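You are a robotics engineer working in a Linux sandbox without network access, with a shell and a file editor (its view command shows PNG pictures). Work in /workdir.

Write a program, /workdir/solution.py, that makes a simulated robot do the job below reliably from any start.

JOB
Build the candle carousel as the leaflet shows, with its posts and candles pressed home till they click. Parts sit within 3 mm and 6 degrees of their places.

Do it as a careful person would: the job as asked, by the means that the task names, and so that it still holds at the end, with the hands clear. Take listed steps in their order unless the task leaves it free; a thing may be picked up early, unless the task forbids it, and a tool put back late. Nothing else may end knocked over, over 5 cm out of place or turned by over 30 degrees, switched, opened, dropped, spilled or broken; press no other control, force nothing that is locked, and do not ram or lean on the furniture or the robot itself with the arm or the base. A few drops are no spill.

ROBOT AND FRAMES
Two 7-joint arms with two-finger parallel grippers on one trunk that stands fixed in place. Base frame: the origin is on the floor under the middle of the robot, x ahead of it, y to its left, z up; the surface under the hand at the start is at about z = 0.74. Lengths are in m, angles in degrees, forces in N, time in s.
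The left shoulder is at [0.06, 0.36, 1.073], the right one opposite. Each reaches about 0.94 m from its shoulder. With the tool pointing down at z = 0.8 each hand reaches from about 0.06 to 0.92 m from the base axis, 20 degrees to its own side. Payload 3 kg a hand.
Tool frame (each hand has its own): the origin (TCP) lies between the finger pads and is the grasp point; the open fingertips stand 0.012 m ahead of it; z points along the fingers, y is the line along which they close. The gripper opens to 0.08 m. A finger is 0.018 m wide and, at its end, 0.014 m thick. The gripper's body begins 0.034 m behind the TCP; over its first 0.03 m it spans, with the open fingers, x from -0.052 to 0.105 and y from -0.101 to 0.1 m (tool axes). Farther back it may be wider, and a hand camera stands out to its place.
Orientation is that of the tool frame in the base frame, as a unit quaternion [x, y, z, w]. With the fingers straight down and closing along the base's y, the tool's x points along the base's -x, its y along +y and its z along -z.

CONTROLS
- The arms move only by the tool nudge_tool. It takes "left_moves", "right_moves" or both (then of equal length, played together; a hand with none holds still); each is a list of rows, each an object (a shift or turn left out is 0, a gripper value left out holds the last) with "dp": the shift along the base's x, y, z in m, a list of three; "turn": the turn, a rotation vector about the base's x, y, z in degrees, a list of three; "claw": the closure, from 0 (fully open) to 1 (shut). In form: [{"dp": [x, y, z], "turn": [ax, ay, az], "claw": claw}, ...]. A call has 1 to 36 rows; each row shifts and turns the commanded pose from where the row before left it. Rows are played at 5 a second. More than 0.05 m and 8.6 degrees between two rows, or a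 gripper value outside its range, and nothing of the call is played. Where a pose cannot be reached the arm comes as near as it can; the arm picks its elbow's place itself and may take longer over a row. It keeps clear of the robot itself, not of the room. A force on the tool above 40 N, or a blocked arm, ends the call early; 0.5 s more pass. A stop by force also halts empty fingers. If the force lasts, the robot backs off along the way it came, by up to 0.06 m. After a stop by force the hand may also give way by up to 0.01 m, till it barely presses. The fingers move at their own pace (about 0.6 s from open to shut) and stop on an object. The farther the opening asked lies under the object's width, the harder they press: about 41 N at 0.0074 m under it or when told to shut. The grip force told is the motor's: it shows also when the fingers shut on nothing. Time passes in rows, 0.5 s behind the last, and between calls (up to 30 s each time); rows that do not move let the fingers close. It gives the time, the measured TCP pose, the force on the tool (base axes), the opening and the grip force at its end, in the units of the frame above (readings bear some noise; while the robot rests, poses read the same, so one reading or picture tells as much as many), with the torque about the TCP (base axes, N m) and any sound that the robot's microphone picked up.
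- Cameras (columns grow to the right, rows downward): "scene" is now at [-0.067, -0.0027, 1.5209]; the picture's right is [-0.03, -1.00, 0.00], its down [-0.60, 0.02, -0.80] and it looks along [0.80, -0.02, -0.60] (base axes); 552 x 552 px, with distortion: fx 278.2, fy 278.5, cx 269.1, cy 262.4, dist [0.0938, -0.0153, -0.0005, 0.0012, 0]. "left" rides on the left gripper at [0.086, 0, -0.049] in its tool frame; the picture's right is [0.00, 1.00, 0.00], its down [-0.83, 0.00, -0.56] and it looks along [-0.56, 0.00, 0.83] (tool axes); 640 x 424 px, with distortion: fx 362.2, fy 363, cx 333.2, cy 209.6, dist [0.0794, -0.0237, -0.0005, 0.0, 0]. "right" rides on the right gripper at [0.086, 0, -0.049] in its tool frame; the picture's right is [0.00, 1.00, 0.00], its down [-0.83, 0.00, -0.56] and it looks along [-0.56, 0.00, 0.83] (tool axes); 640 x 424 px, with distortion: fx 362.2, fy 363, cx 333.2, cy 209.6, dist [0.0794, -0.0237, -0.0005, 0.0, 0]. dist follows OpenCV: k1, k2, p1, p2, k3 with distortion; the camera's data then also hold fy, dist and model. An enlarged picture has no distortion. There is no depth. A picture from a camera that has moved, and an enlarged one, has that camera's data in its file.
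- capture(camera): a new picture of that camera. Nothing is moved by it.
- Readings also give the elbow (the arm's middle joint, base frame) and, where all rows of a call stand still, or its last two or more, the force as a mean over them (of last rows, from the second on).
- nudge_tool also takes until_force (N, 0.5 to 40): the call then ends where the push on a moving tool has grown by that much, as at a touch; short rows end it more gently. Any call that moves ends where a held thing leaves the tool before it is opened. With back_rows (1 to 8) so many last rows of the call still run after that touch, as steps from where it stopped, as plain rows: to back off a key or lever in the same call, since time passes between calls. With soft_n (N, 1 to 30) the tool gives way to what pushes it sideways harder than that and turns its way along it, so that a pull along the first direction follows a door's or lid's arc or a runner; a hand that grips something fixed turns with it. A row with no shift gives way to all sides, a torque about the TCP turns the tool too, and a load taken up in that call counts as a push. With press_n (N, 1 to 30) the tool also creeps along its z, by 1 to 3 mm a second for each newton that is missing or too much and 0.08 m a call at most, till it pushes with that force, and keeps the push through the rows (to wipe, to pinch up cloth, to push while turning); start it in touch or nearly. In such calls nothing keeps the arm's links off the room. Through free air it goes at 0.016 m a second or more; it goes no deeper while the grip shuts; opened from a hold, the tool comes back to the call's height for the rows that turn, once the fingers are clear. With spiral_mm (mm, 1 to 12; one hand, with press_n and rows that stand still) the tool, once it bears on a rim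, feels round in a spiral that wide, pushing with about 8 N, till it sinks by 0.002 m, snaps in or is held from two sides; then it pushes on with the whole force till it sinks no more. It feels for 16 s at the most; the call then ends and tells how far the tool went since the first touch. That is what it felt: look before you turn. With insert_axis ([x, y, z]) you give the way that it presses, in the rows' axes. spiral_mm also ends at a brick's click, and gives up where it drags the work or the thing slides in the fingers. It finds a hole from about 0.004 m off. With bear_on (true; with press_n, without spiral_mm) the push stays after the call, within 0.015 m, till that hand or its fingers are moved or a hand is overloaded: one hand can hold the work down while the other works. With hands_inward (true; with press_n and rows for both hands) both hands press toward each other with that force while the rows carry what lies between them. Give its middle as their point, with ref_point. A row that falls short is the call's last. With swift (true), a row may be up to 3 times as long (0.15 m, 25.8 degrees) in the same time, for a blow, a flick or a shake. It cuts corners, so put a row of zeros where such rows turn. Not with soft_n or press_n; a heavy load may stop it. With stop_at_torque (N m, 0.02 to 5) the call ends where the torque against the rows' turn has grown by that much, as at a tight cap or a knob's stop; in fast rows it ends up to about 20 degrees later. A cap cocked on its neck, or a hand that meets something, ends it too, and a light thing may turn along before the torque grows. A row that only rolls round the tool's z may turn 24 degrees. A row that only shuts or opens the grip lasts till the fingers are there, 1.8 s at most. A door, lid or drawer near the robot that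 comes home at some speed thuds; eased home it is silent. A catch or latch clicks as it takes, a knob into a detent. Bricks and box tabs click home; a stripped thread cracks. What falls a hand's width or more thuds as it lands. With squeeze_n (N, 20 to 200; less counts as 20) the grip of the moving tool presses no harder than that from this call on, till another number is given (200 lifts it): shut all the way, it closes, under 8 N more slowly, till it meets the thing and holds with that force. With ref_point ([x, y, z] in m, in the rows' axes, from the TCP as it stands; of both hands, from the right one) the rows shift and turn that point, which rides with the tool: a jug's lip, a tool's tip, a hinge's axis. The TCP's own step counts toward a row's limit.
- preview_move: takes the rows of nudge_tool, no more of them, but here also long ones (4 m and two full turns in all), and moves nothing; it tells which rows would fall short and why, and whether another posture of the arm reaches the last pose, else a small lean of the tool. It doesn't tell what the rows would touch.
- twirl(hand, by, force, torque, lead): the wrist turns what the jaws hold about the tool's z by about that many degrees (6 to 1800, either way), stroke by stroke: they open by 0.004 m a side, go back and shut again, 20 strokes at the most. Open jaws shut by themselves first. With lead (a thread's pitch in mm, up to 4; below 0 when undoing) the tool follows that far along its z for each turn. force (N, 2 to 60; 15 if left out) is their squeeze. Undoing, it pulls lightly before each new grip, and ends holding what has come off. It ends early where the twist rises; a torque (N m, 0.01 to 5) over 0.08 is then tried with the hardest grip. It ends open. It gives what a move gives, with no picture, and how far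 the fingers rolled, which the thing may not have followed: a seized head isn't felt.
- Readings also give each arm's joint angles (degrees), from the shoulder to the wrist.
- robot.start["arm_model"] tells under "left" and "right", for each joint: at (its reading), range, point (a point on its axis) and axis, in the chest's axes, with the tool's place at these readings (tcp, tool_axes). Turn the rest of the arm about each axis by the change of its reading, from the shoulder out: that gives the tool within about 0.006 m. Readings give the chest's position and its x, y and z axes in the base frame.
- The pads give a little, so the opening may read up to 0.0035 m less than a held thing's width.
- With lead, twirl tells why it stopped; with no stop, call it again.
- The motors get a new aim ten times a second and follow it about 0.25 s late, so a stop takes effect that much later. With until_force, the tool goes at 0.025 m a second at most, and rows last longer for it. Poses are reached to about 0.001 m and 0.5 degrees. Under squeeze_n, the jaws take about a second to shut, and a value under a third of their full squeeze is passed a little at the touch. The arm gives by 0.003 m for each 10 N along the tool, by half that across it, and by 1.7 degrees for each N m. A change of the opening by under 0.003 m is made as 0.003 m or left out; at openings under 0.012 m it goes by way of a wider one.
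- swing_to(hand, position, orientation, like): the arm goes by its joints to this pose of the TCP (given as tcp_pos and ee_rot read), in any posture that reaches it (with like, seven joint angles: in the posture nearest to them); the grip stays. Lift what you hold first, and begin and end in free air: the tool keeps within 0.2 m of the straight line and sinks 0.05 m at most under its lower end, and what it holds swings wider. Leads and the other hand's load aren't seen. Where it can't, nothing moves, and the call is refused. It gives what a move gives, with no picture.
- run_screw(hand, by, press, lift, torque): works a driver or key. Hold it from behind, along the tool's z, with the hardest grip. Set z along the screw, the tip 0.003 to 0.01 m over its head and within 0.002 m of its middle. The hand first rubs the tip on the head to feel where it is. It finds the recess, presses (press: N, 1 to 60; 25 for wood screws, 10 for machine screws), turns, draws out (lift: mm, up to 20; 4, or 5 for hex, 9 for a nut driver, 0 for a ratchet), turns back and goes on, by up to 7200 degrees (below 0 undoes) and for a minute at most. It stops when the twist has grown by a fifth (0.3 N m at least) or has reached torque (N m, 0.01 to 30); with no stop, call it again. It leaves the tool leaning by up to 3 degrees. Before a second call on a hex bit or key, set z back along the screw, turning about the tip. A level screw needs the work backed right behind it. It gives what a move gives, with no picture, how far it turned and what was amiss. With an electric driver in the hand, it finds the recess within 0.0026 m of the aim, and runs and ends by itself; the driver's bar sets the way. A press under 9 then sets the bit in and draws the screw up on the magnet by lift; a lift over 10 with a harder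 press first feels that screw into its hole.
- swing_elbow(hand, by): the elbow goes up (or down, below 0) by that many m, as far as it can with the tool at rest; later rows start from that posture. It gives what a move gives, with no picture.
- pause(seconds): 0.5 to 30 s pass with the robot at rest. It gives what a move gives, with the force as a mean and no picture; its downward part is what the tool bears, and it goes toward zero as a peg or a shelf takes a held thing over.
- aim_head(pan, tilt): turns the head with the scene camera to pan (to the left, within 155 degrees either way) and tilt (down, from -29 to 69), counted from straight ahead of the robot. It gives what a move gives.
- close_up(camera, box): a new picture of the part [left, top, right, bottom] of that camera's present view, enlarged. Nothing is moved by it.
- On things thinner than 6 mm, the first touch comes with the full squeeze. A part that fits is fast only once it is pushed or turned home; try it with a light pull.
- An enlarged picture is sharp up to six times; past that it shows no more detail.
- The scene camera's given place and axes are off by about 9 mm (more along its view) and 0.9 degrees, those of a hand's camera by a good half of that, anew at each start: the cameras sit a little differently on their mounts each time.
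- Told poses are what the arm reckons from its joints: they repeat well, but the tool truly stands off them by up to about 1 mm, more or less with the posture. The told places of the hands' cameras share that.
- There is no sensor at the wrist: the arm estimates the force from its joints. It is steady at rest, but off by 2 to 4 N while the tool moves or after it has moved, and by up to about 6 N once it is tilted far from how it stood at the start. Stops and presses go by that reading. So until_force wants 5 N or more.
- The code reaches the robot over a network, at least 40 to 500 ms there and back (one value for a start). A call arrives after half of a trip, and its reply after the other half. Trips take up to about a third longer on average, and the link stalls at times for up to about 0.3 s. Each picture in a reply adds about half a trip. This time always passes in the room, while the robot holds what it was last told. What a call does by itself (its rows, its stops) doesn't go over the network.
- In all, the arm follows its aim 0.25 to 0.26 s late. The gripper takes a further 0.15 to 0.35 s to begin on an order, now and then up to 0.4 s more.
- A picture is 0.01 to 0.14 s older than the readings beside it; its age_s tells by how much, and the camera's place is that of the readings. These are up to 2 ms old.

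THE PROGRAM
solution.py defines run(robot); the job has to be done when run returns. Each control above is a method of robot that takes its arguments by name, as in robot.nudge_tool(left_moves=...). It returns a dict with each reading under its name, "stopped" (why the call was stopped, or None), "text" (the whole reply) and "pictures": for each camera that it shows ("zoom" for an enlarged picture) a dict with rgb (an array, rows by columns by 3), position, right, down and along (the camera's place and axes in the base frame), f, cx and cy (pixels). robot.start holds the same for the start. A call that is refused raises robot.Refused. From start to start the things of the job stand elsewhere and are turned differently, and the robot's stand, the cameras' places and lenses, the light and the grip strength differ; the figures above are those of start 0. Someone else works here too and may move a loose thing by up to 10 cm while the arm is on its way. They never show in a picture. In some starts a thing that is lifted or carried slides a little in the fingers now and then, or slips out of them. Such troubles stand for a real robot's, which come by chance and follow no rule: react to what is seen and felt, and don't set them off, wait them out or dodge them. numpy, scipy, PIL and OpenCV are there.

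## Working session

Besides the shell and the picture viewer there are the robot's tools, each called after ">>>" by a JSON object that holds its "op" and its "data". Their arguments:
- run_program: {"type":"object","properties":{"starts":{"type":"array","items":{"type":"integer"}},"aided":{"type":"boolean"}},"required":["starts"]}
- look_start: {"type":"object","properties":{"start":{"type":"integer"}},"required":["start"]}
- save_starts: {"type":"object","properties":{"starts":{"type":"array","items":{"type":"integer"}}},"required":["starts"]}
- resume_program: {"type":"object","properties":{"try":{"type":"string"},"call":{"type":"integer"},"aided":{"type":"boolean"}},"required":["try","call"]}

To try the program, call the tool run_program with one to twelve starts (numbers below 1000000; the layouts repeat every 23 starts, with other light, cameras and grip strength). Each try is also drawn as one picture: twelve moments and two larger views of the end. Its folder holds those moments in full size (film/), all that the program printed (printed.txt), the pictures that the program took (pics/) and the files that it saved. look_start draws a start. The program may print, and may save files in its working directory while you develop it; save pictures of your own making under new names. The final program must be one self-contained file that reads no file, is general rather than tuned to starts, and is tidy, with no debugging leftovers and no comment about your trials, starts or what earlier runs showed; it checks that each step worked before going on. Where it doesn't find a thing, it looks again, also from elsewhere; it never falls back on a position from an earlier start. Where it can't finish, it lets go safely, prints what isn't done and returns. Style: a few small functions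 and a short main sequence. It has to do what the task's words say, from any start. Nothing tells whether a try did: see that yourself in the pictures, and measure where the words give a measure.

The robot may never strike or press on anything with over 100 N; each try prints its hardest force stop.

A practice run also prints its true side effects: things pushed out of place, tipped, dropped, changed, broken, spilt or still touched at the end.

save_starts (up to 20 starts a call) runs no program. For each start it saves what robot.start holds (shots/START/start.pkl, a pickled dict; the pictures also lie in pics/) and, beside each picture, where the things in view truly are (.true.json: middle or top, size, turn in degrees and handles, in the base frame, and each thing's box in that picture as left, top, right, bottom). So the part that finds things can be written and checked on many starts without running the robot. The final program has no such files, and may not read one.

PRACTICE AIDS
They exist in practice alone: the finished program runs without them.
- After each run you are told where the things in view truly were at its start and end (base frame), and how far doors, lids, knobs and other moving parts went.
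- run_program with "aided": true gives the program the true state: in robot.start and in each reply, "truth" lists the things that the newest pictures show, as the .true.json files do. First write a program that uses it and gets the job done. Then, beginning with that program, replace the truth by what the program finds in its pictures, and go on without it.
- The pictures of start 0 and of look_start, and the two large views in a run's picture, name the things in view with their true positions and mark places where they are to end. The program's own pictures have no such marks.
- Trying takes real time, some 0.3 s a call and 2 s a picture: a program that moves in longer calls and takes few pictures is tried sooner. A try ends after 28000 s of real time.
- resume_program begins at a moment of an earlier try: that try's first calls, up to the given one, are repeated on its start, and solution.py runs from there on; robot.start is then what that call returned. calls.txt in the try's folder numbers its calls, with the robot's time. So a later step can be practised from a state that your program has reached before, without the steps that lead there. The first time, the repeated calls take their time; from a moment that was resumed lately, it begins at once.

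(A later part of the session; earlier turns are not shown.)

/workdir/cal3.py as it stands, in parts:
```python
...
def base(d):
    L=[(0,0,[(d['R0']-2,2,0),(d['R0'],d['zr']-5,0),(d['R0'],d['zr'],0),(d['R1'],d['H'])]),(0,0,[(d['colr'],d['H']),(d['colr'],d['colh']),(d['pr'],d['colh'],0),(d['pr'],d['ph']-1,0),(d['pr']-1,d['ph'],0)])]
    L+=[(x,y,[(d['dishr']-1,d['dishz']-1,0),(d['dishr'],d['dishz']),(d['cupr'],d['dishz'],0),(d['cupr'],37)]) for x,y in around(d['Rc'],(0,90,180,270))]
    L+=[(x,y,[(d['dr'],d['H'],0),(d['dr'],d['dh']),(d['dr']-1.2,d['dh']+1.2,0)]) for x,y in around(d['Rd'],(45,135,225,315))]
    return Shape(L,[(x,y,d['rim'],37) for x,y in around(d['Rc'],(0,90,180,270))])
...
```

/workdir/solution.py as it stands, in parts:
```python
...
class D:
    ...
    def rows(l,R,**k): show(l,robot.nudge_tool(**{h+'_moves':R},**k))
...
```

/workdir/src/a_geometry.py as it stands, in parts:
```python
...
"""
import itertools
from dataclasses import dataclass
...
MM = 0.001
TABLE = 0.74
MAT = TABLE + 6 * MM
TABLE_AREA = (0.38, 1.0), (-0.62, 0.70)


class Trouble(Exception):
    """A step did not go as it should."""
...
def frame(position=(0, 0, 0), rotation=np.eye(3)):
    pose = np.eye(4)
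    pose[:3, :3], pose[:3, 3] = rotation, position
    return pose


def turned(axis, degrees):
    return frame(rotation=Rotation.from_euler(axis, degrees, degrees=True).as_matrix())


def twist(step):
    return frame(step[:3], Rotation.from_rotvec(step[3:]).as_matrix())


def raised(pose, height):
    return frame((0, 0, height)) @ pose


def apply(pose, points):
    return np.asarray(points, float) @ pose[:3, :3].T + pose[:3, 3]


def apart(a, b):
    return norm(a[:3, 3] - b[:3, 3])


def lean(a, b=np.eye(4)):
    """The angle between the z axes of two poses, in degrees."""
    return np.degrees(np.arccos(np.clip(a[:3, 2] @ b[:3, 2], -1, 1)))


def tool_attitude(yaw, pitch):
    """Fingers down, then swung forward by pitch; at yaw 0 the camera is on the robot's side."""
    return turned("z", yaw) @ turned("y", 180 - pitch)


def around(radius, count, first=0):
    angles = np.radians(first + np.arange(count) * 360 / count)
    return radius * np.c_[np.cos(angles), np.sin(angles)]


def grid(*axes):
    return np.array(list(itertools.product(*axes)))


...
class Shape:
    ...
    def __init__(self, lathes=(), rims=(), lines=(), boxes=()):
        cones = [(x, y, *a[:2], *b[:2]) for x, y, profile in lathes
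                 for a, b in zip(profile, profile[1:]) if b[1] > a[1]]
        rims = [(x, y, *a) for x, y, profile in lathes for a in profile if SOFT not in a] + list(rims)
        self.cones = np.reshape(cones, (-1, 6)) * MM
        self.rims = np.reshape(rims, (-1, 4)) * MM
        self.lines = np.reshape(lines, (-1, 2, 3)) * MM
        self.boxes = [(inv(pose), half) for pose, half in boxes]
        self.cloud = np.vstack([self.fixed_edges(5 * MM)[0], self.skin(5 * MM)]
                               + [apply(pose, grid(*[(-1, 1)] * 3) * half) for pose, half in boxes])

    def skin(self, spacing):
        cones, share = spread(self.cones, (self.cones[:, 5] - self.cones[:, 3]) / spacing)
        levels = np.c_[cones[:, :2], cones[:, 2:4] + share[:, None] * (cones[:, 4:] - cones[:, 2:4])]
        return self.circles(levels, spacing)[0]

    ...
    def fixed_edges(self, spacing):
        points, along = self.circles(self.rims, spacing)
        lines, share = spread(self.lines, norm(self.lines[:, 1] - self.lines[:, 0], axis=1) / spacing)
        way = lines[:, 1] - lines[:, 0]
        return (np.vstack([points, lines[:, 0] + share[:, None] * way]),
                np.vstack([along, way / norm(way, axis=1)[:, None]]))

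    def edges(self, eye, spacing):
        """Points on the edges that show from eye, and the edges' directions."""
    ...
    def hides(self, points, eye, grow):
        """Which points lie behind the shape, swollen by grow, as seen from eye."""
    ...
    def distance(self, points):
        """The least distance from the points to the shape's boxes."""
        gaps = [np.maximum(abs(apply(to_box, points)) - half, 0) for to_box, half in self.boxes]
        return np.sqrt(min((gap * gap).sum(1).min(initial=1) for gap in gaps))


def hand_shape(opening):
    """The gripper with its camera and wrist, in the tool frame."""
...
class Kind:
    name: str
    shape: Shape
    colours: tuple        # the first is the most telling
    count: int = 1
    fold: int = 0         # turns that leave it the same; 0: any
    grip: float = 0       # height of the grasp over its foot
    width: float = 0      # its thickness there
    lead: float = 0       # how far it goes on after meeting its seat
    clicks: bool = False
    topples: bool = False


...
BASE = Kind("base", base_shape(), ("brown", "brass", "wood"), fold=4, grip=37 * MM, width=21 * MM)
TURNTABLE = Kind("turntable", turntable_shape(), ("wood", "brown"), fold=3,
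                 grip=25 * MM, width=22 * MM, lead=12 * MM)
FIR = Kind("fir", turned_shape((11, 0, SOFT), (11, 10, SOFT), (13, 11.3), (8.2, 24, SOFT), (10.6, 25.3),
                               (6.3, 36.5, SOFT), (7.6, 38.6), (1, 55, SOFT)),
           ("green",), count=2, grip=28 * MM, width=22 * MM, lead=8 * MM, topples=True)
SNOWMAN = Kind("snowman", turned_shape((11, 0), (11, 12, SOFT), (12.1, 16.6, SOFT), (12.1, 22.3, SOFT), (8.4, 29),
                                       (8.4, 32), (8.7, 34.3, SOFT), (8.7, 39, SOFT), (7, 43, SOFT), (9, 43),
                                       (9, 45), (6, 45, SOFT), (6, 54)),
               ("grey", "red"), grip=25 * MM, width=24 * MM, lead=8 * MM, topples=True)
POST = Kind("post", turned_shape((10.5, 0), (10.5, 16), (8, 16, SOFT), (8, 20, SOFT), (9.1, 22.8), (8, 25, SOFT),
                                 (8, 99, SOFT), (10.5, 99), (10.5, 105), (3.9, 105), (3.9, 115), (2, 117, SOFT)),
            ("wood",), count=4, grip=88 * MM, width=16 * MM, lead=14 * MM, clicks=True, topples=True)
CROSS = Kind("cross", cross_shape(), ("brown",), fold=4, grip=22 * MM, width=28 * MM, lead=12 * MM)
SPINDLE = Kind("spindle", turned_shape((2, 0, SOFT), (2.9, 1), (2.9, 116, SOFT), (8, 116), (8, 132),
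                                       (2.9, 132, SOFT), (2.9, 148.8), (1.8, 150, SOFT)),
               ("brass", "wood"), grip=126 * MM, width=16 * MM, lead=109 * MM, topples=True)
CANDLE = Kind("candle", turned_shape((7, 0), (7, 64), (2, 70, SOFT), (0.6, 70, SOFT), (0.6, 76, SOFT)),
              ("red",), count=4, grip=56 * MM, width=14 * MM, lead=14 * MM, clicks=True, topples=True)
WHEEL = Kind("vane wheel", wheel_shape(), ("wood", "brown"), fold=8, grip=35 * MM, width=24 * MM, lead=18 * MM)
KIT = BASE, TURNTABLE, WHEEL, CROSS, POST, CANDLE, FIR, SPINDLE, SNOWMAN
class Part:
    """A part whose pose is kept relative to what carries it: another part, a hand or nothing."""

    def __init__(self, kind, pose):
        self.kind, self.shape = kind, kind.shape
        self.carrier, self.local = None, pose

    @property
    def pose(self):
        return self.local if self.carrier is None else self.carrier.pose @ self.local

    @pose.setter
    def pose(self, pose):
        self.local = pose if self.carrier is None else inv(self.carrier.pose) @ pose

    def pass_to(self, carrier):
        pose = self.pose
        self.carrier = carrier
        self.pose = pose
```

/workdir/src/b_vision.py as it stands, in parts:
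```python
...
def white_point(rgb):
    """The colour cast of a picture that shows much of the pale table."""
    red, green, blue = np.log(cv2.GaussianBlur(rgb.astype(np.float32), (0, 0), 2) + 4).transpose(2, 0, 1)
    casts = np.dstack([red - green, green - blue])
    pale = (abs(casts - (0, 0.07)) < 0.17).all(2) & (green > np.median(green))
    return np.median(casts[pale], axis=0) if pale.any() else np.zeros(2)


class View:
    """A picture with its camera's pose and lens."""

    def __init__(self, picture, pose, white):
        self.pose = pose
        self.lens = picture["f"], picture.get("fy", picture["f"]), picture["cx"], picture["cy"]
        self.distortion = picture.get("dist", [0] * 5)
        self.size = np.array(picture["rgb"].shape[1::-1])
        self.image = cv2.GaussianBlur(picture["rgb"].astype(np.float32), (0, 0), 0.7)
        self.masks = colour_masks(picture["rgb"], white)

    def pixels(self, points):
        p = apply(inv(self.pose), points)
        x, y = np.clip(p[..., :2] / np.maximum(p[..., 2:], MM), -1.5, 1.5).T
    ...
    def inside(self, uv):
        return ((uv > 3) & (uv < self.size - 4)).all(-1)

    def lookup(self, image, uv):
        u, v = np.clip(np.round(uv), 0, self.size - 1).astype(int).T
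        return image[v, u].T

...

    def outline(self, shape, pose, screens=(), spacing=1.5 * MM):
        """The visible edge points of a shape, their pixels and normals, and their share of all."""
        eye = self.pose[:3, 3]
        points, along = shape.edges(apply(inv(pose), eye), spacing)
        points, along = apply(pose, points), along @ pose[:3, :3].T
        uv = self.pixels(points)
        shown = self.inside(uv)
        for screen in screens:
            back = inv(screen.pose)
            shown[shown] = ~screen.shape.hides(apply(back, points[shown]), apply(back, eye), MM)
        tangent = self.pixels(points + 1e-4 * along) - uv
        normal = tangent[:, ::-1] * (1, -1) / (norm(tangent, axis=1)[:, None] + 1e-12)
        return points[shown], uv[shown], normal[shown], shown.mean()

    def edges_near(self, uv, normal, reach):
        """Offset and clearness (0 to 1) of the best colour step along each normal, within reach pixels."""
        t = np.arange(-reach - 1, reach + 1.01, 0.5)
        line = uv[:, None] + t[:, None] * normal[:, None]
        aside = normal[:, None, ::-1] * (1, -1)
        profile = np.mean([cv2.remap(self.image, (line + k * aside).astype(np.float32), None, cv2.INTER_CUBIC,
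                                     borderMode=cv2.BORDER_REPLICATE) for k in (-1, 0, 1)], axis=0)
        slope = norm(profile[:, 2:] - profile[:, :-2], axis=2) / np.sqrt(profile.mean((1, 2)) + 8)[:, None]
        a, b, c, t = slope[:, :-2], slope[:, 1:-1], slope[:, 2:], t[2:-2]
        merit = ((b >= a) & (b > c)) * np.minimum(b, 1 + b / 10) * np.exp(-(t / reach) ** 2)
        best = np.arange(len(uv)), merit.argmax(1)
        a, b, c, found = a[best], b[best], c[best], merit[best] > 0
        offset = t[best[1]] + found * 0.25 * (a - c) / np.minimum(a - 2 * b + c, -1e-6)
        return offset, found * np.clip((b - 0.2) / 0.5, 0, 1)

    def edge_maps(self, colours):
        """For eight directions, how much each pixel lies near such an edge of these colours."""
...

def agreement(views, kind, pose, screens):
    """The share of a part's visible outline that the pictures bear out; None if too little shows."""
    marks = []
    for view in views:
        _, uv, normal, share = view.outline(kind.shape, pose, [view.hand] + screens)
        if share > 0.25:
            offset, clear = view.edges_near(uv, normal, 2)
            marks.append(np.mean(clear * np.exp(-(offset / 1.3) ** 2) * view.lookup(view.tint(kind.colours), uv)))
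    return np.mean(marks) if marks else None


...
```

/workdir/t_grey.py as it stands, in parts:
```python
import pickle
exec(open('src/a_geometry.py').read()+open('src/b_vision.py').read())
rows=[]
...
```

View /tmp/m.png

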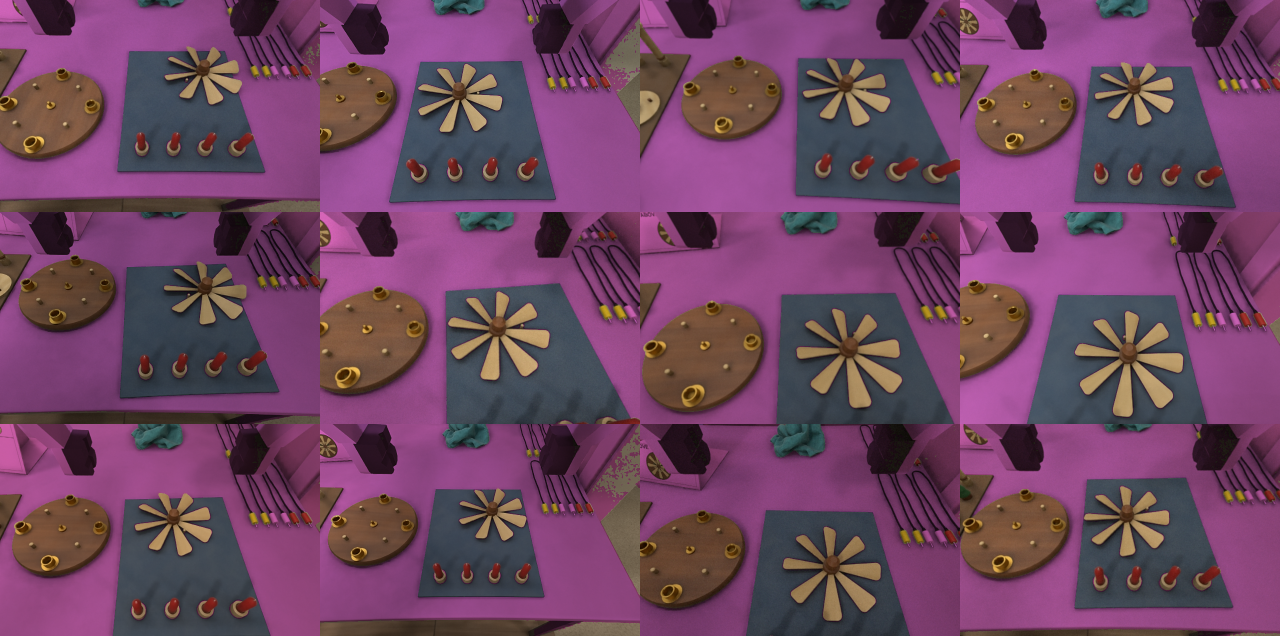

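```bash
cd /workdir; python - <<'E'
s=open('src/a_geometry.py').read()
s=s.replace('''def tool_attitude(yaw, pitch):''','''def spin(pose):
    """How far a pose is turned about z, in degrees."""
    return np.degrees(np.arctan2(-pose[0, 1], pose[1, 1]))


def wrapped(degrees, period=360):
    return (degrees + period / 2) % period - period / 2


def tool_attitude(yaw, pitch):''')
s=s.replace('''    lead: float = 0       # how far it goes on after meeting its seat
''','''    lead: float = 0       # how far it goes on after meeting its seat
    sunk: float = 0       # how much of it a holder may hide
''')
s=s.replace("grip=25 * MM, width=22 * MM, lead=12 * MM","grip=28 * MM, width=22 * MM, lead=12 * MM")
s=s.replace("fold=4, grip=22 * MM, width=28","fold=4, grip=24 * MM, width=28")
s=s.replace('grip=126 * MM, width=16 * MM, lead=109 * MM, topples=True)','grip=130 * MM, width=16 * MM, lead=109 * MM, sunk=25 * MM, topples=True)')
s=s.replace('''("red",), count=4, grip=56 * MM, width=14 * MM, lead=14 * MM, clicks=True, topples=True)''','''("red",), count=4, grip=56 * MM, width=14 * MM, lead=14 * MM, sunk=18 * MM, clicks=True, topples=True)''')
s=s.replace("fold=8, grip=35 * MM","fold=8, grip=37 * MM")
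s=s.replace('''    def pass_to(self, carrier):''','''    @property
    def middle(self):
        return apply(self.pose, (0, 0, self.shape.height / 2))

    @property
    def fallen(self):
        return lean(self.pose) > 45

    def pass_to(self, carrier):''')
s=s.replace('''                               + [apply(pose, grid(*[(-1, 1)] * 3) * half) for pose, half in boxes])
''','''                               + [apply(pose, grid(*[(-1, 1)] * 3) * half) for pose, half in boxes])
        self.radius, self.height = norm(self.cloud[:, :2], axis=1).max(), self.cloud[:, 2].max()
''')
open('src/a_geometry.py','w').write(s)

v=open('src/b_vision.py').read()
head=v[:v.index('def agreement(')]
head=head.replace('''    """A picture with its camera's pose and lens."""

    def __init__(self, picture, pose, white):
        self.pose = pose
''','''    """A picture with its camera's pose and lens, and the hand that shows in it."""

    def __init__(self, picture, pose, white, hand):
        self.pose, self.hand = pose, hand
''')
old=head[head.index('    def outline('):head.index('    def edges_near')]
head=head.replace(old,'''    def shows(self, points, screens):
        """Which points lie in the picture and behind none of the screens."""
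        shown = self.inside(self.pixels(points))
        for screen in [self.hand, *screens]:
            back = inv(screen.pose)
            shown[shown] = ~screen.shape.hides(apply(back, points[shown]), apply(back, self.pose[:3, 3]), MM)
        return shown

    def outline(self, part, scene, move=np.eye(4), spacing=1.5 * MM):
        """The visible edge points of a part, their pixels and normals, and their share of all."""
        pose = move @ part.pose
        points, along = part.shape.edges(apply(inv(pose), self.pose[:3, 3]), spacing)
        if part.carrier is None and not part.fallen:
            points, along = (column[points[:, 2] >= part.kind.sunk] for column in (points, along))
        points, along = apply(pose, points), along @ pose[:3, :3].T
        shown = self.shows(points, [other for other in scene if other is not part])
        uv = self.pixels(points[shown])
        tangent = self.pixels((points + 1e-4 * along)[shown]) - uv
        normal = tangent[:, ::-1] * (1, -1) / (norm(tangent, axis=1)[:, None] + 1e-12)
        return points[shown], uv, normal, shown.mean()

''')
tail='''def agreement(views, part, scene, unseen=0.0):
    """The share of a part's visible outline that the pictures bear out; unseen if too little shows."""
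    marks = []
    for view in views:
        _, uv, normal, share = view.outline(part, scene)
        if share > 0.2:
            offset, clear = view.edges_near(uv, normal, 2)
            tint = view.lookup(view.tint(part.kind.colours), uv)
            marks.append((np.mean(clear * tint * np.exp(-(offset / 1.3) ** 2)), share))
    return np.average(np.array(marks)[:, 0], weights=np.array(marks)[:, 1]) if marks else unseen


def fit(views, members, scene, pivot, freedom, reaches=(8, 6, 4, 3, 2, 2, 2)):
    """Moves the first of the members, which carries the rest, till their outlines lie on the pictures' edges.

    freedom: the likely size of that move along and about the axes of pivot, in mm and degrees.
    """
    scale = np.r_[np.multiply(freedom[:3], MM), np.radians(freedom[3:])]
    state = np.zeros(6)

    def move(values):
        return pivot @ twist(values * scale) @ inv(pivot)

    for reach in reaches:
        matrix, pull = np.eye(6), -state
        probes = [move(state + 1e-3 * axis) @ inv(move(state)) for axis in np.eye(6)]
        for view, part in itertools.product(views, members):
            points, uv, normal, _ = view.outline(part, scene, move(state))
            if len(uv):
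                offset, clear = view.edges_near(uv, normal, reach)
                weight = clear / (1 + (3 * offset / reach) ** 2) / reach ** 2
                slopes = np.array([((view.pixels(apply(p, points)) - uv) * normal).sum(1) for p in probes]) * 1e3
                matrix, pull = matrix + slopes * weight @ slopes.T, pull + slopes @ (weight * offset)
        state = state + np.linalg.solve(matrix, pull)
    members[0].pose = move(state) @ members[0].pose


def fit_resting(views, part, scene, rise=2):
    """Measures a part that rests about where it is believed to; tells how well the pictures agree."""
    tilt = 3 if part.kind in (SPINDLE, WHEEL) or part.fallen else 0.5
    fit(views, [part], scene, frame(part.middle), (4, 4, rise, tilt, tilt, 8))
    return agreement(views, part, scene)


def attitudes(kind, fallen):
    """Poses in which a part may rest on a surface, with its middle over the origin."""
    if fallen:
        flat = frame((-kind.shape.height / 2, 0, kind.shape.radius)) @ turned("y", 90)
        return [turned("z", yaw) @ flat for yaw in range(0, 360, 8)]
    if kind.fold:
        return [turned("z", yaw) for yaw in np.arange(0, 360 / kind.fold, 12 if kind is TURNTABLE else 4.5)]
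    return [np.eye(4)]


def search(view, kind, level, area=TABLE_AREA, fallen=False):
    """Parts of a kind that may rest at this level within an area, judged roughly, the likeliest first."""
    cell, maps, rough = 0.04, view.edge_maps(kind.colours), []
    shifts = grid(*[np.linspace(-cell / 2, cell / 2, 19)] * 2)
    for x, y in grid(*(np.arange(low, high + cell / 2, cell) for low, high in area)):
        about = view.pixels(np.c_[shifts * 1.5 + (x, y), np.full(len(shifts), level + 0.015 + kind.sunk)])
        if not view.lookup(view.masks[kind.colours[0]], about[view.inside(about)]).any():
            continue
        for attitude in attitudes(kind, fallen):
            part = Part(kind, frame((x, y, level)) @ attitude)
            points, uv, normal, share = view.outline(part, [], spacing=4 * MM)
            if share < 0.5:
                continue
            slopes = np.stack([view.pixels(points + MM * axis) - uv for axis in np.eye(3)[:2]], 1) / MM
            u, v = np.clip(np.round(uv[:, None] + shifts @ slopes), 0, view.size - 1).astype(int).T
            direction = np.round(np.arctan2(normal[:, 1], normal[:, 0]) / np.pi * 8).astype(int) % 8
            marks = maps[direction, v, u].mean(1)
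            part.pose = frame((*shifts[marks.argmax()], 0)) @ part.pose
            rough.append((marks.max(), part))
    chosen = []
    for _, part in sorted(rough, key=lambda entry: -entry[0]):
        if len(chosen) < 4 + 3 * kind.count and all(apart(part.pose, other.pose) > 0.012 for other in chosen):
            chosen.append(part)
    return chosen


'''
open('src/b_vision.py','w').write(head+tail)
E
cat > src/c_hand.py <<'E'
# ---------------------------------------------------------------- a hand

@dataclass
class Body:
    shape: Shape
    pose: np.ndarray


class Hand:
    """One arm with its gripper and its camera."""

    def __init__(self, robot, name):
        self.robot, self.name, self.side = robot, name, 1 if name == "left" else -1
        self.rest = frame((0.40, 0.42 * self.side, 1.08)) @ tool_attitude(0, 0)
        self.white = white_point(robot.start["pictures"][name]["rgb"])
        self.mount, self.heard = np.eye(4), ""
        self.read(robot.start)

    def read(self, reply):
        position, attitude, force, opening = (reply[f"{self.name}_{reading}"] for reading in
                                              ("tcp_pos", "ee_rot", "contact_force", "gripper_width"))
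        self.pose = frame(position, Rotation.from_quat(attitude).as_matrix())
        self.force, self.opening = np.array(force), opening
        self.heard += " ".join(line for line in reply["text"].splitlines() if line.startswith("heard"))

    def play(self, rows, **options):
        """Plays rows, and tells whether they ran to their end."""
        for first in range(0, len(rows), 36):
            reply = self.robot.nudge_tool(**{f"{self.name}_moves": rows[first:first + 36]}, **options)
            self.read(reply)
            if reply["stopped"]:
                return False
        return True

    def path(self, start, end, stride=0.035):
        """Poses from start to end; the hand turns the way round that its wrist allows."""
        yaws = [wrapped(spin(pose) + 65 * self.side) - 65 * self.side for pose in (start, end)]
        tilts = [(turned("z", -yaw) @ pose)[:3, :3] for yaw, pose in zip(yaws, (start, end))]
        swing = Rotation.from_matrix(tilts[1] @ tilts[0].T).as_rotvec()
        turn = np.hypot(yaws[1] - yaws[0], np.degrees(norm(swing)))
        shares = np.linspace(0, 1, 2 + int(max(apart(start, end) / stride, turn / 7.5)))
        return [frame(start[:3, 3] + share * (end - start)[:3, 3])
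                @ turned("z", yaws[0] + share * (yaws[1] - yaws[0]))
                @ frame(rotation=Rotation.from_rotvec(share * swing).as_matrix() @ tilts[0]) for share in shares]

    def move(self, target, stride=0.035, **options):
        poses = self.path(self.pose, target, stride)
        return self.play([{"dp": (b - a)[:3, 3].tolist(),
                           "turn": Rotation.from_matrix(b[:3, :3] @ a[:3, :3].T).as_rotvec(degrees=True).tolist()}
                          for a, b in zip(poses, poses[1:])], **options)

    def go(self, target, **options):
        """Moves through free air, and makes sure that the hand got there."""
        for _ in range(3):
            if not self.move(target, **options):
                raise Trouble(f"the {self.name} hand was stopped on its way")
            if apart(self.pose, target) < 3 * MM and lean(self.pose, target) < 2:
                return
        raise Trouble(f"the {self.name} hand does not reach its aim")

    def set_opening(self, width):
        self.play([{"claw": float(np.clip(1 - width / 0.08, 0, 1))}])
        self.play([{}] * 2)

    def holds(self, part):
        return part.carrier is self and abs(self.opening - part.kind.width) < 8 * MM

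    def look(self):
        self.play([{}] * 2)
        picture = self.robot.capture(camera=self.name)["pictures"][self.name]
        axes = Rotation.from_matrix(np.c_[picture["right"], picture["down"], picture["along"]]).as_matrix()
        camera = frame(apply(self.pose, CAMERA), axes) @ self.mount
        return View(picture, camera, self.white, Body(hand_shape(self.opening), self.pose))

    def strain(self, pose):
        """A cost that grows as a tool pose nears the arm's limits; endless beyond them."""
        wrist = apply(pose, (0, 0, -0.207)) - (0.06, 0.36 * self.side, 1.073)
        along = wrist @ pose[:3, 2]
        reach = np.hypot(along, np.sqrt(wrist @ wrist - along ** 2) - 0.088)
        roll = abs(wrapped(self.side * (spin(pose) - np.degrees(np.arctan2(wrist[1], wrist[0]))) + 45))
        if reach > 0.712 or roll > 133 or lean(pose) < 120:
            return np.inf
        return (max(reach - 0.62, 0) / 0.05) ** 3 + (roll / 110) ** 6 + ((180 - lean(pose)) / 20) ** 2

    def calibrate(self, base):
        """Learns how the camera really sits on the hand, from pictures of the base from several sides."""
        sightings = []
        for yaw, pitch in (40, 10), (-100, 0), (-50, 25), (0, -12), (70, 20), (-25, 0), (-70, 15):
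            pose = frame(base.middle) @ tool_attitude(yaw * self.side, pitch) @ frame((-0.04, 0, -0.23))
            if self.strain(pose) < 8 and len(sightings) < 5:
                self.go(pose)
                view = self.look()
                seen = search(view, BASE, TABLE, [(at - 0.02, at + 0.02) for at in base.middle[:2]])[:1]
                for part in seen:
                    fit([view], [part], [], part.pose, (8, 8, 8, 2, 2, 4), (10, 8, 8, 6, 4, 3, 2, 2, 2))
                    part.pose = nearest_twin(part.pose, base.pose, 90)
                    if agreement([view], part, []) > 0.55:
                        sightings.append((view, view.outline(part, [])[0][::10], part.pose))
        if len(sightings) < 3:
            raise Trouble(f"the {self.name} camera does not see the base well")

        def misfit(values):
            errors = [values / np.r_[[6 * MM] * 3, [0.015] * 3, 0.02, 0.02, MM, 0.002, 0.002, 0.1]]
            for view, points, seen in sightings:
                unmount = view.pose @ inv(view.pose @ twist(values[:6]))
                expected = apply(unmount @ level @ twist(values[6:]) @ inv(seen), points)
                errors.append((view.pixels(expected) - view.pixels(points)).ravel() / np.sqrt(len(points)) * 4)
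            return np.concatenate(errors)

        level = frame((*base.pose[:2, 3], TABLE)) @ turned("z", spin(base.pose))
        values = least_squares(misfit, np.zeros(12), x_scale=0.01).x
        self.mount, base.pose = self.mount @ twist(values[:6]), level @ twist(values[6:])


E
python - <<'E'
s=open('/workdir/src/a_geometry.py').read()
s=s.replace('''def tool_attitude(yaw, pitch):''','''def nearest_twin(pose, other, period):
    """pose, turned about its z by whole periods (0: by any angle) till it is most like other."""
    angle = spin(inv(pose) @ other)
    return pose @ turned("z", angle - wrapped(angle, period) if period else angle)


def tool_attitude(yaw, pitch):''')
s=s.replace('''TABLE_AREA = (0.38, 1.0), (-0.62, 0.70)
''','''TABLE_AREA = (0.38, 1.0), (-0.62, 0.70)
CAMERA = 0.086, 0, -0.049
''')
open('/workdir/src/a_geometry.py','w').write(s)
E
```

```text
(no output)
```

```bash
cd /workdir; python - <<'E'
s=open('src/c_hand.py').read()
s=s.replace('''        self.play([{"claw": float(np.clip(1 - width / 0.08, 0, 1))}])
        self.play([{}] * 2)
''','''        self.play([{"claw": 1 - width / 0.08}])
''')
open('src/c_hand.py','w').write(s)
s=open('src/a_geometry.py').read()
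s=s.replace('''        self.cloud = np.vstack([self.fixed_edges(5 * MM)[0], self.skin(5 * MM)]
                               + [apply(pose, grid(*[(-1, 1)] * 3) * half) for pose, half in boxes])
''','''        lattice = grid(np.linspace(-1, 1, 5), np.linspace(-1, 1, 5), (-1, 1))
        self.cloud = np.vstack([self.fixed_edges(5 * MM)[0], self.skin(5 * MM)]
                               + [apply(pose, lattice * half) for pose, half in boxes])
''')
open('src/a_geometry.py','w').write(s)
E
cat > src/d_bench.py <<'E'
# ---------------------------------------------------------------- the work place

SEEN = 0.4                # the least agreement at which a part counts as seen
LOOKOUTS = [              # x, y to the hand's own side, z, yaw to that side, pitch; one list for each round
    [(0.50, 0.14, 1.05, 0, 0), (0.50, 0.36, 1.05, 0, 0)],
    [(0.58, 0.04, 1.10, 30, -10), (0.58, 0.40, 1.08, -45, -10)],
    [(0.42, 0.08, 1.16, 0, -12), (0.66, 0.26, 1.08, -85, -15)]]


class Bench:
    """The two hands and all that is known of the parts."""

    def __init__(self, robot):
        self.hands = Hand(robot, "left"), Hand(robot, "right")
        self.parts = []

    def all_of(self, *kinds):
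        return [part for part in self.parts if part.kind in kinds]

    @property
    def base(self):
        return self.all_of(BASE)[0]

    def cloud(self, but=None):
        """Points on everything that stands on the table."""
        return np.vstack([np.zeros((0, 3))] + [apply(part.pose, part.shape.cloud) for part in self.parts
                                               if part is not but and part.carrier not in self.hands])

    def travel(self, hand, target):
        """Up, and across to above target, with the hand and its load clear of all that stands about."""
        def cells(points):
            return tuple(np.clip((points[:, :2] + 1) * 100, 0, 249).astype(int).T)

        for other in self.hands:
            if other is not hand and apart(other.pose, other.rest) > 0.02:
                self.withdraw(other)
        cloud, skyline = self.cloud(), np.full((250, 250), MAT + 0.025)
        np.maximum.at(skyline, cells(cloud), cloud[:, 2])
        loads = [apply(part.local, part.shape.cloud[::3]) for part in self.parts if part.carrier is hand]
        skyline = cv2.dilate(skyline, np.ones((9, 9) if loads else (29, 29)))
        body = np.vstack([hand_shape(hand.opening).cloud] + loads)
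        ends = [raised(pose, -pose[2, 3]) for pose in (hand.pose, target)]
        swept = np.vstack([apply(pose, body) for pose in hand.path(*ends, 0.015)])
        height = max((skyline[cells(swept)] - swept[:, 2]).max() + 0.025, hand.pose[2, 3], target[2, 3])
        if height > hand.pose[2, 3] + MM:
            hand.go(raised(ends[0], height))
        hand.go(raised(ends[1], height))

    def withdraw(self, hand):
        hand.go(raised(hand.pose, max(1.02 - hand.pose[2, 3], 0)))
        hand.go(hand.rest)

    def overview(self, lookouts):
        views = []
        middle = self.base.pose[1, 3] if self.parts else 0
        for hand, (x, y, z, yaw, pitch) in itertools.product(self.hands, lookouts):
            pose = frame((x, middle + y * hand.side, z)) @ tool_attitude(yaw * hand.side, pitch)
            self.travel(hand, pose)
            hand.go(pose)
            views.append(hand.look())
        return views

    def find_base(self):
        """Finds the base, and calibrates both hand cameras on it."""
        for lookouts in LOOKOUTS:
            sightings = [(fit_resting([view], part, [], rise=8), part) for view in self.overview(lookouts[:1])
                         for part in search(view, BASE, TABLE)[:3]]
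            mark, base = max(sightings, key=lambda entry: entry[0], default=(0, None))
            if mark > 0.55:
                self.parts.append(base)
                for hand in self.hands:
                    self.travel(hand, hand.pose)
                    hand.calibrate(base)
                return
        raise Trouble("the base is nowhere to be seen")

    def locate_work(self, views):
        """Measures the base with all that is built on it; looks for it if it has been moved."""
        base, believed = self.base, self.base.pose
        rigid = [base] + [part for part in self.all_of(POST, CROSS, CANDLE) if part.carrier is base]
        area = [(at - 0.12, at + 0.12) for at in believed[:2, 3]]
        guesses = (part.pose for view in views for part in search(view, BASE, TABLE, area))
        for guess in itertools.chain([believed], guesses):
            base.pose = nearest_twin(guess, believed, 90)
            fit(views, rigid, self.parts, base.pose, (4, 4, 1, 0.2, 0.2, 4))
            if agreement(views, base, self.parts) > 0.5:
                break
        else:
            base.pose = believed
            raise Trouble("the base is not where it was")
        for turntable in self.all_of(TURNTABLE):
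            if turntable.carrier is base:
                riders = [part for part in self.parts if part.carrier is turntable]
                fit(views, [turntable] + riders, self.parts, turntable.pose, (0.3, 0.3, 0.3, 0.3, 0.3, 15))

    def survey(self):
        """Looks the table over till every part is accounted for; returns the pictures."""
        views = []
        for lookouts in LOOKOUTS:
            fresh = self.overview(lookouts)
            views += fresh
            self.locate_work(views)
            for part in [part for part in self.parts if part.carrier is None and part.kind is not BASE]:
                if fit_resting(views, part, self.parts) < SEEN:
                    self.parts.remove(part)
            for fallen in (False, True):
                self.add_missing(fresh, views, fallen)
            if not self.missing():
                return views
        raise Trouble(f"a {self.missing()[0].name} is nowhere to be seen")

    def missing(self):
        return [kind for kind in KIT if len(self.all_of(kind)) < kind.count]

    def add_missing(self, fresh, views, fallen):
        on_base = [(at - 0.1, at + 0.1) for at in self.base.pose[:2, 3]]
        guesses = [part for kind in self.missing() if kind.topples or not fallen for view in fresh
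                   for level, area in ((MAT, TABLE_AREA), (TABLE + 0.022, on_base))
                   for part in search(view, kind, level, area, fallen)]
        sightings = [(fit_resting(views, part, self.parts, rise=5), part) for part in guesses]
        for mark, part in sorted(sightings, key=lambda entry: -entry[0]):
            alone = all(norm(part.middle - other.middle) > 0.016 for other in self.parts)
            if mark > SEEN and alone and part.kind in self.missing():
                self.parts.append(part)


E
cat > src/e_job.py <<'E'
# ---------------------------------------------------------------- choosing how to take and bring a part

GAPE = 20 * MM            # how much wider than a part the fingers open
HOVER = 0.06              # height of the last look before a grasp
WORK_X = 0.60             # where the base is in easy reach of both hands


@dataclass(eq=False)
class Seat:
    kind: Kind
    on: Kind
    place: tuple          # in mm, on the part that carries it
    filled: bool = False

    def pose(self, bench):
        return bench.all_of(self.on)[0].pose @ frame(np.multiply(self.place, MM))


def effort(hand, pose, shape, cloud):
    """What it costs to bring the open hand down to a pose: the arm's strain and the nearness of things."""
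    strain = max(hand.strain(pose), hand.strain(raised(pose, 0.12)))
    if strain == np.inf or apply(pose, shape.cloud)[:, 2].min() < TABLE:
        return np.inf
    near = cloud[(cloud[:, 2] > pose[2, 3] - 0.07) & (norm(cloud[:, :2] - pose[:2, 3], axis=1) < 0.22)]
    gap = min(shape.distance(apply(inv(raised(pose, height)), near)) for height in (0, 0.03, 0.06, 0.09))
    return strain + (max(0.018 - gap, 0) / 0.006) ** 2 if gap > MM else np.inf


def grasps(part, shape):
    """Ways to hold a part, as (yaw, pitch, pose of the tool in the part's frame)."""
    ways = ((0, 180), (-55, -45, -35, 35, 45, 55)) if part.fallen else (range(0, 360, 15), range(-20, 31, 10))
    for yaw, pitch in itertools.product(*ways):
        grasp = frame((0, 0, part.kind.grip)) @ tool_attitude(yaw, pitch)
        dip = apply(grasp, shape.cloud)[:, 0].max() - part.shape.radius + 1.5 * MM if part.fallen else 0
        if dip < 0.011:
            yield yaw, pitch, frame((-dip, 0, 0)) @ grasp


def fit_period(kind):
    """The turns by which a part may differ on its seat; 0: any."""
    return 90 if kind is CROSS else 0


def best_placing(bench, hand, seat, grasp):
    """The least effort to bring a part held by grasp to a seat, and the tool's pose there."""
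    shape, cloud = hand_shape(seat.kind.width + GAPE * 0.6), bench.cloud()
    first = 45 if seat.kind is CROSS else 0
    poses = [seat.pose(bench) @ turned("z", yaw) @ grasp for yaw in range(first, 360, fit_period(seat.kind) or 15)]
    return min(((effort(hand, pose, shape, cloud), pose) for pose in poses), key=lambda entry: entry[0])


def choose(bench, seats):
    """The hand, part, grasp and seat for the next move; the hardest seat comes first."""
    kind, picks = seats[0].kind, {}
    shape = hand_shape(kind.width + GAPE)
    for part in [part for part in bench.all_of(kind) if part.carrier is None]:
        cloud = bench.cloud(but=part)
        for hand, (yaw, pitch, grasp) in itertools.product(bench.hands, grasps(part, shape)):
            cost, key = effort(hand, part.pose @ grasp, shape, cloud), (hand, pitch, yaw % (fit_period(kind) or 15))
            if cost < picks.get(key, [np.inf])[0]:
                picks[key] = cost, hand, part, grasp
    plans = []
    for seat in seats:
        best = (np.inf,)
        for cost, hand, part, grasp in sorted(picks.values(), key=lambda pick: pick[0]):
            if cost < best[0] and (total := cost + best_placing(bench, hand, seat, grasp)[0]) < best[0]:
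                best = total, hand, part, grasp, seat
        if best[0] < np.inf:
            plans.append(best)
    if not plans:
        raise Trouble(f"no hand can bring a {kind.name} to its seat")
    return max(plans, key=lambda plan: plan[0])[1:]


# ---------------------------------------------------------------- handling

def fetch(bench, hand, part, grasp):
    """Takes hold of a part, after making sure that it is still there."""
    hand.set_opening(part.kind.width + GAPE)
    bench.travel(hand, raised(part.pose @ grasp, HOVER))
    hand.go(raised(part.pose @ grasp, HOVER), until_force=8)
    if fit_resting([hand.look()], part, bench.parts) < SEEN:
        raise Trouble(f"the {part.kind.name} is not where it was")
    hand.go(raised(part.pose @ grasp, HOVER - 0.01))
    hand.go(part.pose @ grasp, until_force=8)
    hand.set_opening(0)
    part.pass_to(hand)
    part.taken_from = part.pose
    if not hand.holds(part):
        raise Trouble(f"the fingers missed the {part.kind.name}")


def measure_held(bench, hand, part, view):
    """Measures how a part sits in the fingers, where it may have slid."""
    if not hand.holds(part):
        raise Trouble(f"the {part.kind.name} slipped out")
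    believed, best = part.local, (0, part.local)
    for slide, swing in [(0, 0)] + list(grid((0, 0.008, -0.008, 0.016), (0, 7, -7, 14, -14, 21, -21))):
        part.local = turned("y", swing) @ believed @ frame((0, 0, -slide))
        fit([view], [part], bench.parts, hand.pose, (2, 0.6, 2, 1, 3, 3), (12, 8, 6, 4, 3, 2, 2, 2))
        best = max(best, (agreement([view], part, bench.parts), part.local), key=lambda entry: entry[0])
        if best[0] > 0.7:
            break
    part.local = best[1] if best[0] > SEEN else believed
    if best[0] <= SEEN:
        raise Trouble(f"the {part.kind.name} is not seen in the fingers")


def seated(bench, part, seat):
    """The pose on its seat that is nearest to the part's present one."""
    return nearest_twin(seat.pose(bench) @ turned("z", 45), part.pose, fit_period(part.kind))


def align(bench, hand, part, seat, height):
    """Brings a held part to a height over its seat, and onto the seat's axis as the camera sees both."""
    for _ in range(4):
        hand.move(raised(seated(bench, part, seat), height) @ inv(part.local), until_force=8)
        view = hand.look()
        bench.locate_work([view])
        measure_held(bench, hand, part, view)
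        error = inv(raised(seated(bench, part, seat), height)) @ part.pose
        if norm(error[:2, 3]) < 0.6 * MM and lean(error) < 0.8:
            return


def insert(bench, hand, part, seat, feel):
    """Lowers a held part onto its seat, and tells whether it went down all the way."""
    hand.heard = ""
    for height in [part.kind.lead + 8 * MM] + [22 * MM] * (part.kind is SPINDLE):
        align(bench, hand, part, seat, height)
    target = seated(bench, part, seat)
    hand.move(raised(target, height - 3 * MM) @ inv(part.local), until_force=8)
    hand.move(raised(target, -3 * MM) @ inv(part.local), until_force=7)
    if feel and part.pose[2, 3] > target[2, 3] + 3 * MM:
        hand.play([{}] * 5, press_n=10, spiral_mm=4, insert_axis=[0, 0, -1])
    return hand.holds(part) and part.pose[2, 3] < target[2, 3] + 3 * MM


def press_home(hand):
    """Pushes ever harder till the part clicks, and tells whether it did."""
    step, pushed = 3 * MM, 0
    while "snap" not in hand.heard:
        if pushed > 0.03 or not hand.play([{"dp": [0, 0, -step]}]):
            return "snap" in hand.heard
        pushed += step
    hand.play([{"dp": [0, 0, pushed]}])
    return True


def put(bench, hand, part, seat):
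    """Brings a held part to its seat and home."""
    for attempt in range(4):
        cost, pose = best_placing(bench, hand, seat, inv(part.local))
        if cost == np.inf:
            break
        bench.travel(hand, raised(pose, part.kind.lead + 0.02))
        view = hand.look()
        bench.locate_work([view])
        measure_held(bench, hand, part, view)
        if insert(bench, hand, part, seat, feel=attempt > 0) and (not part.kind.clicks or press_home(hand)):
            return
    raise Trouble(f"the {part.kind.name} does not go onto its seat")


def release(hand, part):
    hand.set_opening(part.kind.width + GAPE * 0.6)
    part.pass_to(None)
    hand.go(raised(hand.pose, HOVER))


def confirm(bench, hand, part, seat):
    """Makes sure that a part has stayed on its seat, and counts it to the work from now on."""
    view = hand.look()
    bench.locate_work([view])
    part.pose = seated(bench, part, seat)
    mark, target = fit_resting([view], part, bench.parts), seated(bench, part, seat)
    if mark < SEEN or apart(part.pose, target) > 3 * MM or lean(part.pose, target) > 5:
        raise Trouble(f"the {part.kind.name} did not stay on its seat")
    part.pose = target
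    part.pass_to(bench.all_of(seat.on)[0])
    seat.filled = True


def free_hands(bench):
    """Puts back what the hands hold, and opens them."""
    for part in [part for part in bench.parts if part.carrier in bench.hands]:
        hand = part.carrier
        if hand.holds(part) and part.kind is not BASE:
            target = part.taken_from @ inv(part.local)
            bench.travel(hand, target)
            hand.move(raised(target, -2 * MM), until_force=6)
        release(hand, part)


def draw_base_near(bench, views):
    """Slides the base over bare table till its far side is in reach too."""
    base, ring = bench.base, np.c_[around(0.125, 36), np.full(36, TABLE)]

    def drawback(shift):
        points = ring + (*base.pose[:2, 3] + shift, 0)
        bare = [view.lookup(view.masks["grey"], view.pixels(points[view.shows(points, bench.parts)])) for view in views]
        return 30 * (1 - np.concatenate(bare).mean()) + 25 * shift[0] + 10 * abs(shift[1])

    if base.pose[0, 3] < WORK_X + 0.03:
        return
    shift = min(grid(np.arange(WORK_X - base.pose[0, 3], 0, 0.01), np.arange(-0.04, 0.041, 0.005)), key=drawback)
    cup = min(around(86 * MM, 4), key=lambda at: apply(base.pose, (*at, 0))[0])
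    shape, cloud, slide = hand_shape(BASE.width + GAPE), bench.cloud(but=base), frame((*shift, 0))
    ways = [(hand, frame((*cup, 0)) @ grasp) for hand in bench.hands for _, pitch, grasp in grasps(base, shape)
            if pitch == 0]
    costs = [sum(effort(hand, move @ base.pose @ grasp, shape, cloud) for move in (np.eye(4), slide))
             for hand, grasp in ways]
    if shift[0] < -0.02 and min(costs) < np.inf:
        hand, grasp = ways[np.argmin(costs)]
        fetch(bench, hand, base, grasp)
        hand.move(slide @ hand.pose, stride=0.008, until_force=15)
        release(hand, base)
        bench.locate_work([hand.look()])


# ---------------------------------------------------------------- the job

def leaflet():
    """The steps in their order, each a list of seats."""
    pegs = [(x, y, 6) for x, y in around(31, 3)]
    return [[Seat(TURNTABLE, BASE, (0, 0, 24))],
            [Seat(FIR, TURNTABLE, peg) for peg in pegs[:2]],
            [Seat(SNOWMAN, TURNTABLE, pegs[2])],
            [Seat(POST, BASE, (x, y, 20)) for x, y in around(66, 4, 45)],
            [Seat(CROSS, BASE, (0, 0, 125))],
            [Seat(SPINDLE, BASE, (0, 0, 40))],
            [Seat(CANDLE, BASE, (x, y, 23)) for x, y in around(86, 4)],
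            [Seat(WHEEL, BASE, (0, 0, 172))]]


def do_step(bench, seats):
    """Fills the seats of one step; after a mishap it looks the table over and tries again."""
    for tries_left in range(7, -1, -1):
        try:
            if bench.missing() or tries_left < 7:
                draw_base_near(bench, bench.survey())
            while free := [seat for seat in seats if not seat.filled]:
                hand, part, grasp, seat = choose(bench, free)
                fetch(bench, hand, part, grasp)
                put(bench, hand, part, seat)
                release(hand, part)
                confirm(bench, hand, part, seat)
            return
        except Trouble as trouble:
            if not tries_left:
                raise
            print(f"Trying again: {trouble}.")
            free_hands(bench)


def run(robot):
    bench, steps = Bench(robot), leaflet()
    try:
        bench.find_base()
        for seats in steps:
            do_step(bench, seats)
        print("The carousel is built.")
    except (Trouble, robot.Refused) as trouble:
        undone = ", ".join(seat.kind.name for seats in steps for seat in seats if not seat.filled)
        print(f"Stopped: {trouble}. Not in place: {undone}.")
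    with suppress(Trouble, robot.Refused):
        free_hands(bench)
    for hand in bench.hands:
        with suppress(Trouble, robot.Refused):
            bench.withdraw(hand)
E
sed -i 's/^import itertools$/import itertools\nfrom contextlib import suppress/' src/a_geometry.py
python - <<'E'
s=open('/workdir/src/a_geometry.py').read()
s=s.replace("        self.carrier, self.local = None, pose\n","        self.carrier, self.local, self.taken_from = None, pose, pose\n")
open('/workdir/src/a_geometry.py','w').write(s)
E
cat > dev_tail.py <<'E'


# ================= development only
import pickle as _pk, time as _tm, traceback as _tb, sys as _sys
np.set_printoptions(precision=1, suppress=True, linewidth=220)
_F = None; _LOG = []; _R = None; _VIEWS = []
def _log(*a):
    print('%4d %6.1f' % (len(_LOG), _R.t), *a, file=_F, flush=True)
def _p(T):
    return '%s lean %.1f spin %.0f' % (T[:3, 3] * 1e3, lean(T), spin(T))
class _Proxy:
    def __init__(s, r): s.r = r; s.start = r.start; s.Refused = r.Refused; s.t = 0; s.truth = {}
    def __getattr__(s, n):
        def call(**k):
            out = getattr(s.r, n)(**k)
            s.t = out.get('t', s.t)
            keep = dict(out); keep['pictures'] = {c: dict(v, rgb=cv2.imencode('.png', v['rgb'])[1]) for c, v in out.get('pictures', {}).items()}
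            _LOG.append((n, k, keep))
            if out.get('truth'): s.truth = out['truth']
            if out.get('stopped') or 'heard' in out['text']:
                h = 'left' if 'left_moves' in k else 'right'
                _log('   ->', (out.get('stopped') or '')[:110], [x for x in out['text'].split('\n') if 'heard' in x], out.get(h + '_tcp_pos'), out.get(h + '_contact_force'), out.get(h + '_gripper_width'))
            return out
        return call
def _vs(part):
    ts = [t for t in _R.truth if part.kind.name in t['name']]
    if not ts: return ''
    d = min((part.middle - t['centre'] for t in ts), key=norm)
    return 'vs truth %s' % (d * 1e3)
def _wrap(owner, name, after=None, before=None):
    f = owner[name] if isinstance(owner, dict) else getattr(owner, name)
    def g(*a, **k):
        if before: before(*a, **k)
        t0 = _tm.process_time()
        try: r = f(*a, **k)
        except Trouble as e:
            _log('TROUBLE in', name, e); raise
        if after: after(r, _tm.process_time() - t0, *a, **k)
        return r
    if isinstance(owner, dict): owner[name] = g
    else: setattr(owner, name, g)
_G = globals(); _B = []
def _alook(v, dt, hand):
    _VIEWS.append(dict(call=len(_LOG), hand=hand.name, cam=v.pose, tool=hand.pose, opening=hand.opening, white=hand.white,
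        parts=[(p.kind.name, p.pose, None if p.carrier is None else 'hand' if isinstance(p.carrier, Hand) else p.carrier.kind.name) for p in _B[0].parts]))
    _R.lastview = v
_wrap(Bench, '__init__', lambda r, dt, b, robot: _B.append(b))
_wrap(Hand, 'look', _alook)
_wrap(Hand, 'calibrate', lambda r, dt, h, b: _log('calibrated', h.name, h.mount[:3, 3] * 1e3, Rotation.from_matrix(h.mount[:3, :3]).as_rotvec(degrees=True) * 10, _p(b.pose), _vs(b)))
def _asurvey(views, dt, b):
    _log('survey %d views %.0fs' % (len(views), dt))
    for p in b.parts: _log('    ', p.kind.name, _p(p.pose), '%.2f' % agreement(views, p, b.parts), 'seated' if p.carrier else '')
_wrap(Bench, 'survey', _asurvey)
_wrap(Bench, 'locate_work', lambda r, dt, b, views: _log('   work', _p(b.base.pose), '%.2f' % agreement(views, b.base, b.parts), _vs(b.base), *['tt %s %.2f' % (_p(t.local), agreement(views, t, b.parts)) for t in b.all_of(TURNTABLE) if t.carrier is b.base and not b.all_of(POST)[0].carrier]))
_wrap(_G, 'choose', lambda r, dt, b, s: _log('CHOOSE %.0fs' % dt, r[0].name, r[1].kind.name, _p(r[1].pose), '| tool', _p(r[1].pose @ r[2]), '| seat', np.array(r[3].place)))
_wrap(_G, 'fetch', lambda r, dt, b, h, p, g: _log('  fetched', _p(p.pose), _vs(p), 'w %.1f' % (h.opening * 1e3), 'local', _p(p.local)))
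_wrap(_G, 'measure_held', lambda r, dt, b, h, p, v: _log('   held', _p(p.local), '%.2f' % agreement([v], p, b.parts), 'w %.1f' % (h.opening * 1e3), _vs(p), '%.1fs' % dt))
_wrap(_G, 'align', lambda r, dt, b, h, p, s, z: _log('  aligned', _p(inv(seated(b, p, s)) @ p.pose), '| tool', _p(h.pose)))
_wrap(_G, 'insert', lambda r, dt, b, h, p, s, feel: _log('  inserted', r, _p(inv(seated(b, p, s)) @ p.pose), h.force))
_wrap(_G, 'press_home', lambda r, dt, h: _log('  pressed', r, h.force))
_fr = fit_resting; _last = {}
def fit_resting(views, part, scene, rise=2):
    before = part.pose; m = _fr(views, part, scene, rise)
    if part in scene and len(views) == 1: _log('   rest', part.kind.name, 'moved', (part.pose - before)[:3, 3] * 1e3, 'lean %.1f' % lean(part.pose), '%.2f' % m, _vs(part))
    return m
_wrap(_G, 'confirm', lambda r, dt, b, h, p, s: _log('DONE', p.kind.name))
_wrap(_G, 'put'); _wrap(_G, 'draw_base_near', lambda r, dt, b, v: _log('base at', _p(b.base.pose)))
_run = run
def run(robot):
    global _F, _R
    _F = open('log.txt', 'w'); _R = _Proxy(robot)
    try: _run(_R)
    except Exception:
        _tb.print_exc(file=_F); _F.flush(); raise
    finally:
        _log('END cpu %.0f' % _tm.process_time())
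        _pk.dump(dict(start={k: v for k, v in robot.start.items()}, log=_LOG, views=_VIEWS), open('log.pkl', 'wb'))
E
cat > mk.sh <<'E'
#!/bin/bash
cd /workdir; cat src/*.py > solution.py
[ "$1" = dev ] && cat dev_tail.py >> solution.py
python -m py_compile solution.py && rm -rf __pycache__ && wc -l solution.py
E
chmod +x mk.sh; ./mk.sh dev; python -c "import sys;print(sys.version)"; python -m pyflakes solution.py 2>&1 | head
```

```text
1070 solution.py
3.13.15 (main, Aug  5 2026, 12:25:43) [GCC 15.3.0]
python3.13: No module named pyflakes
```

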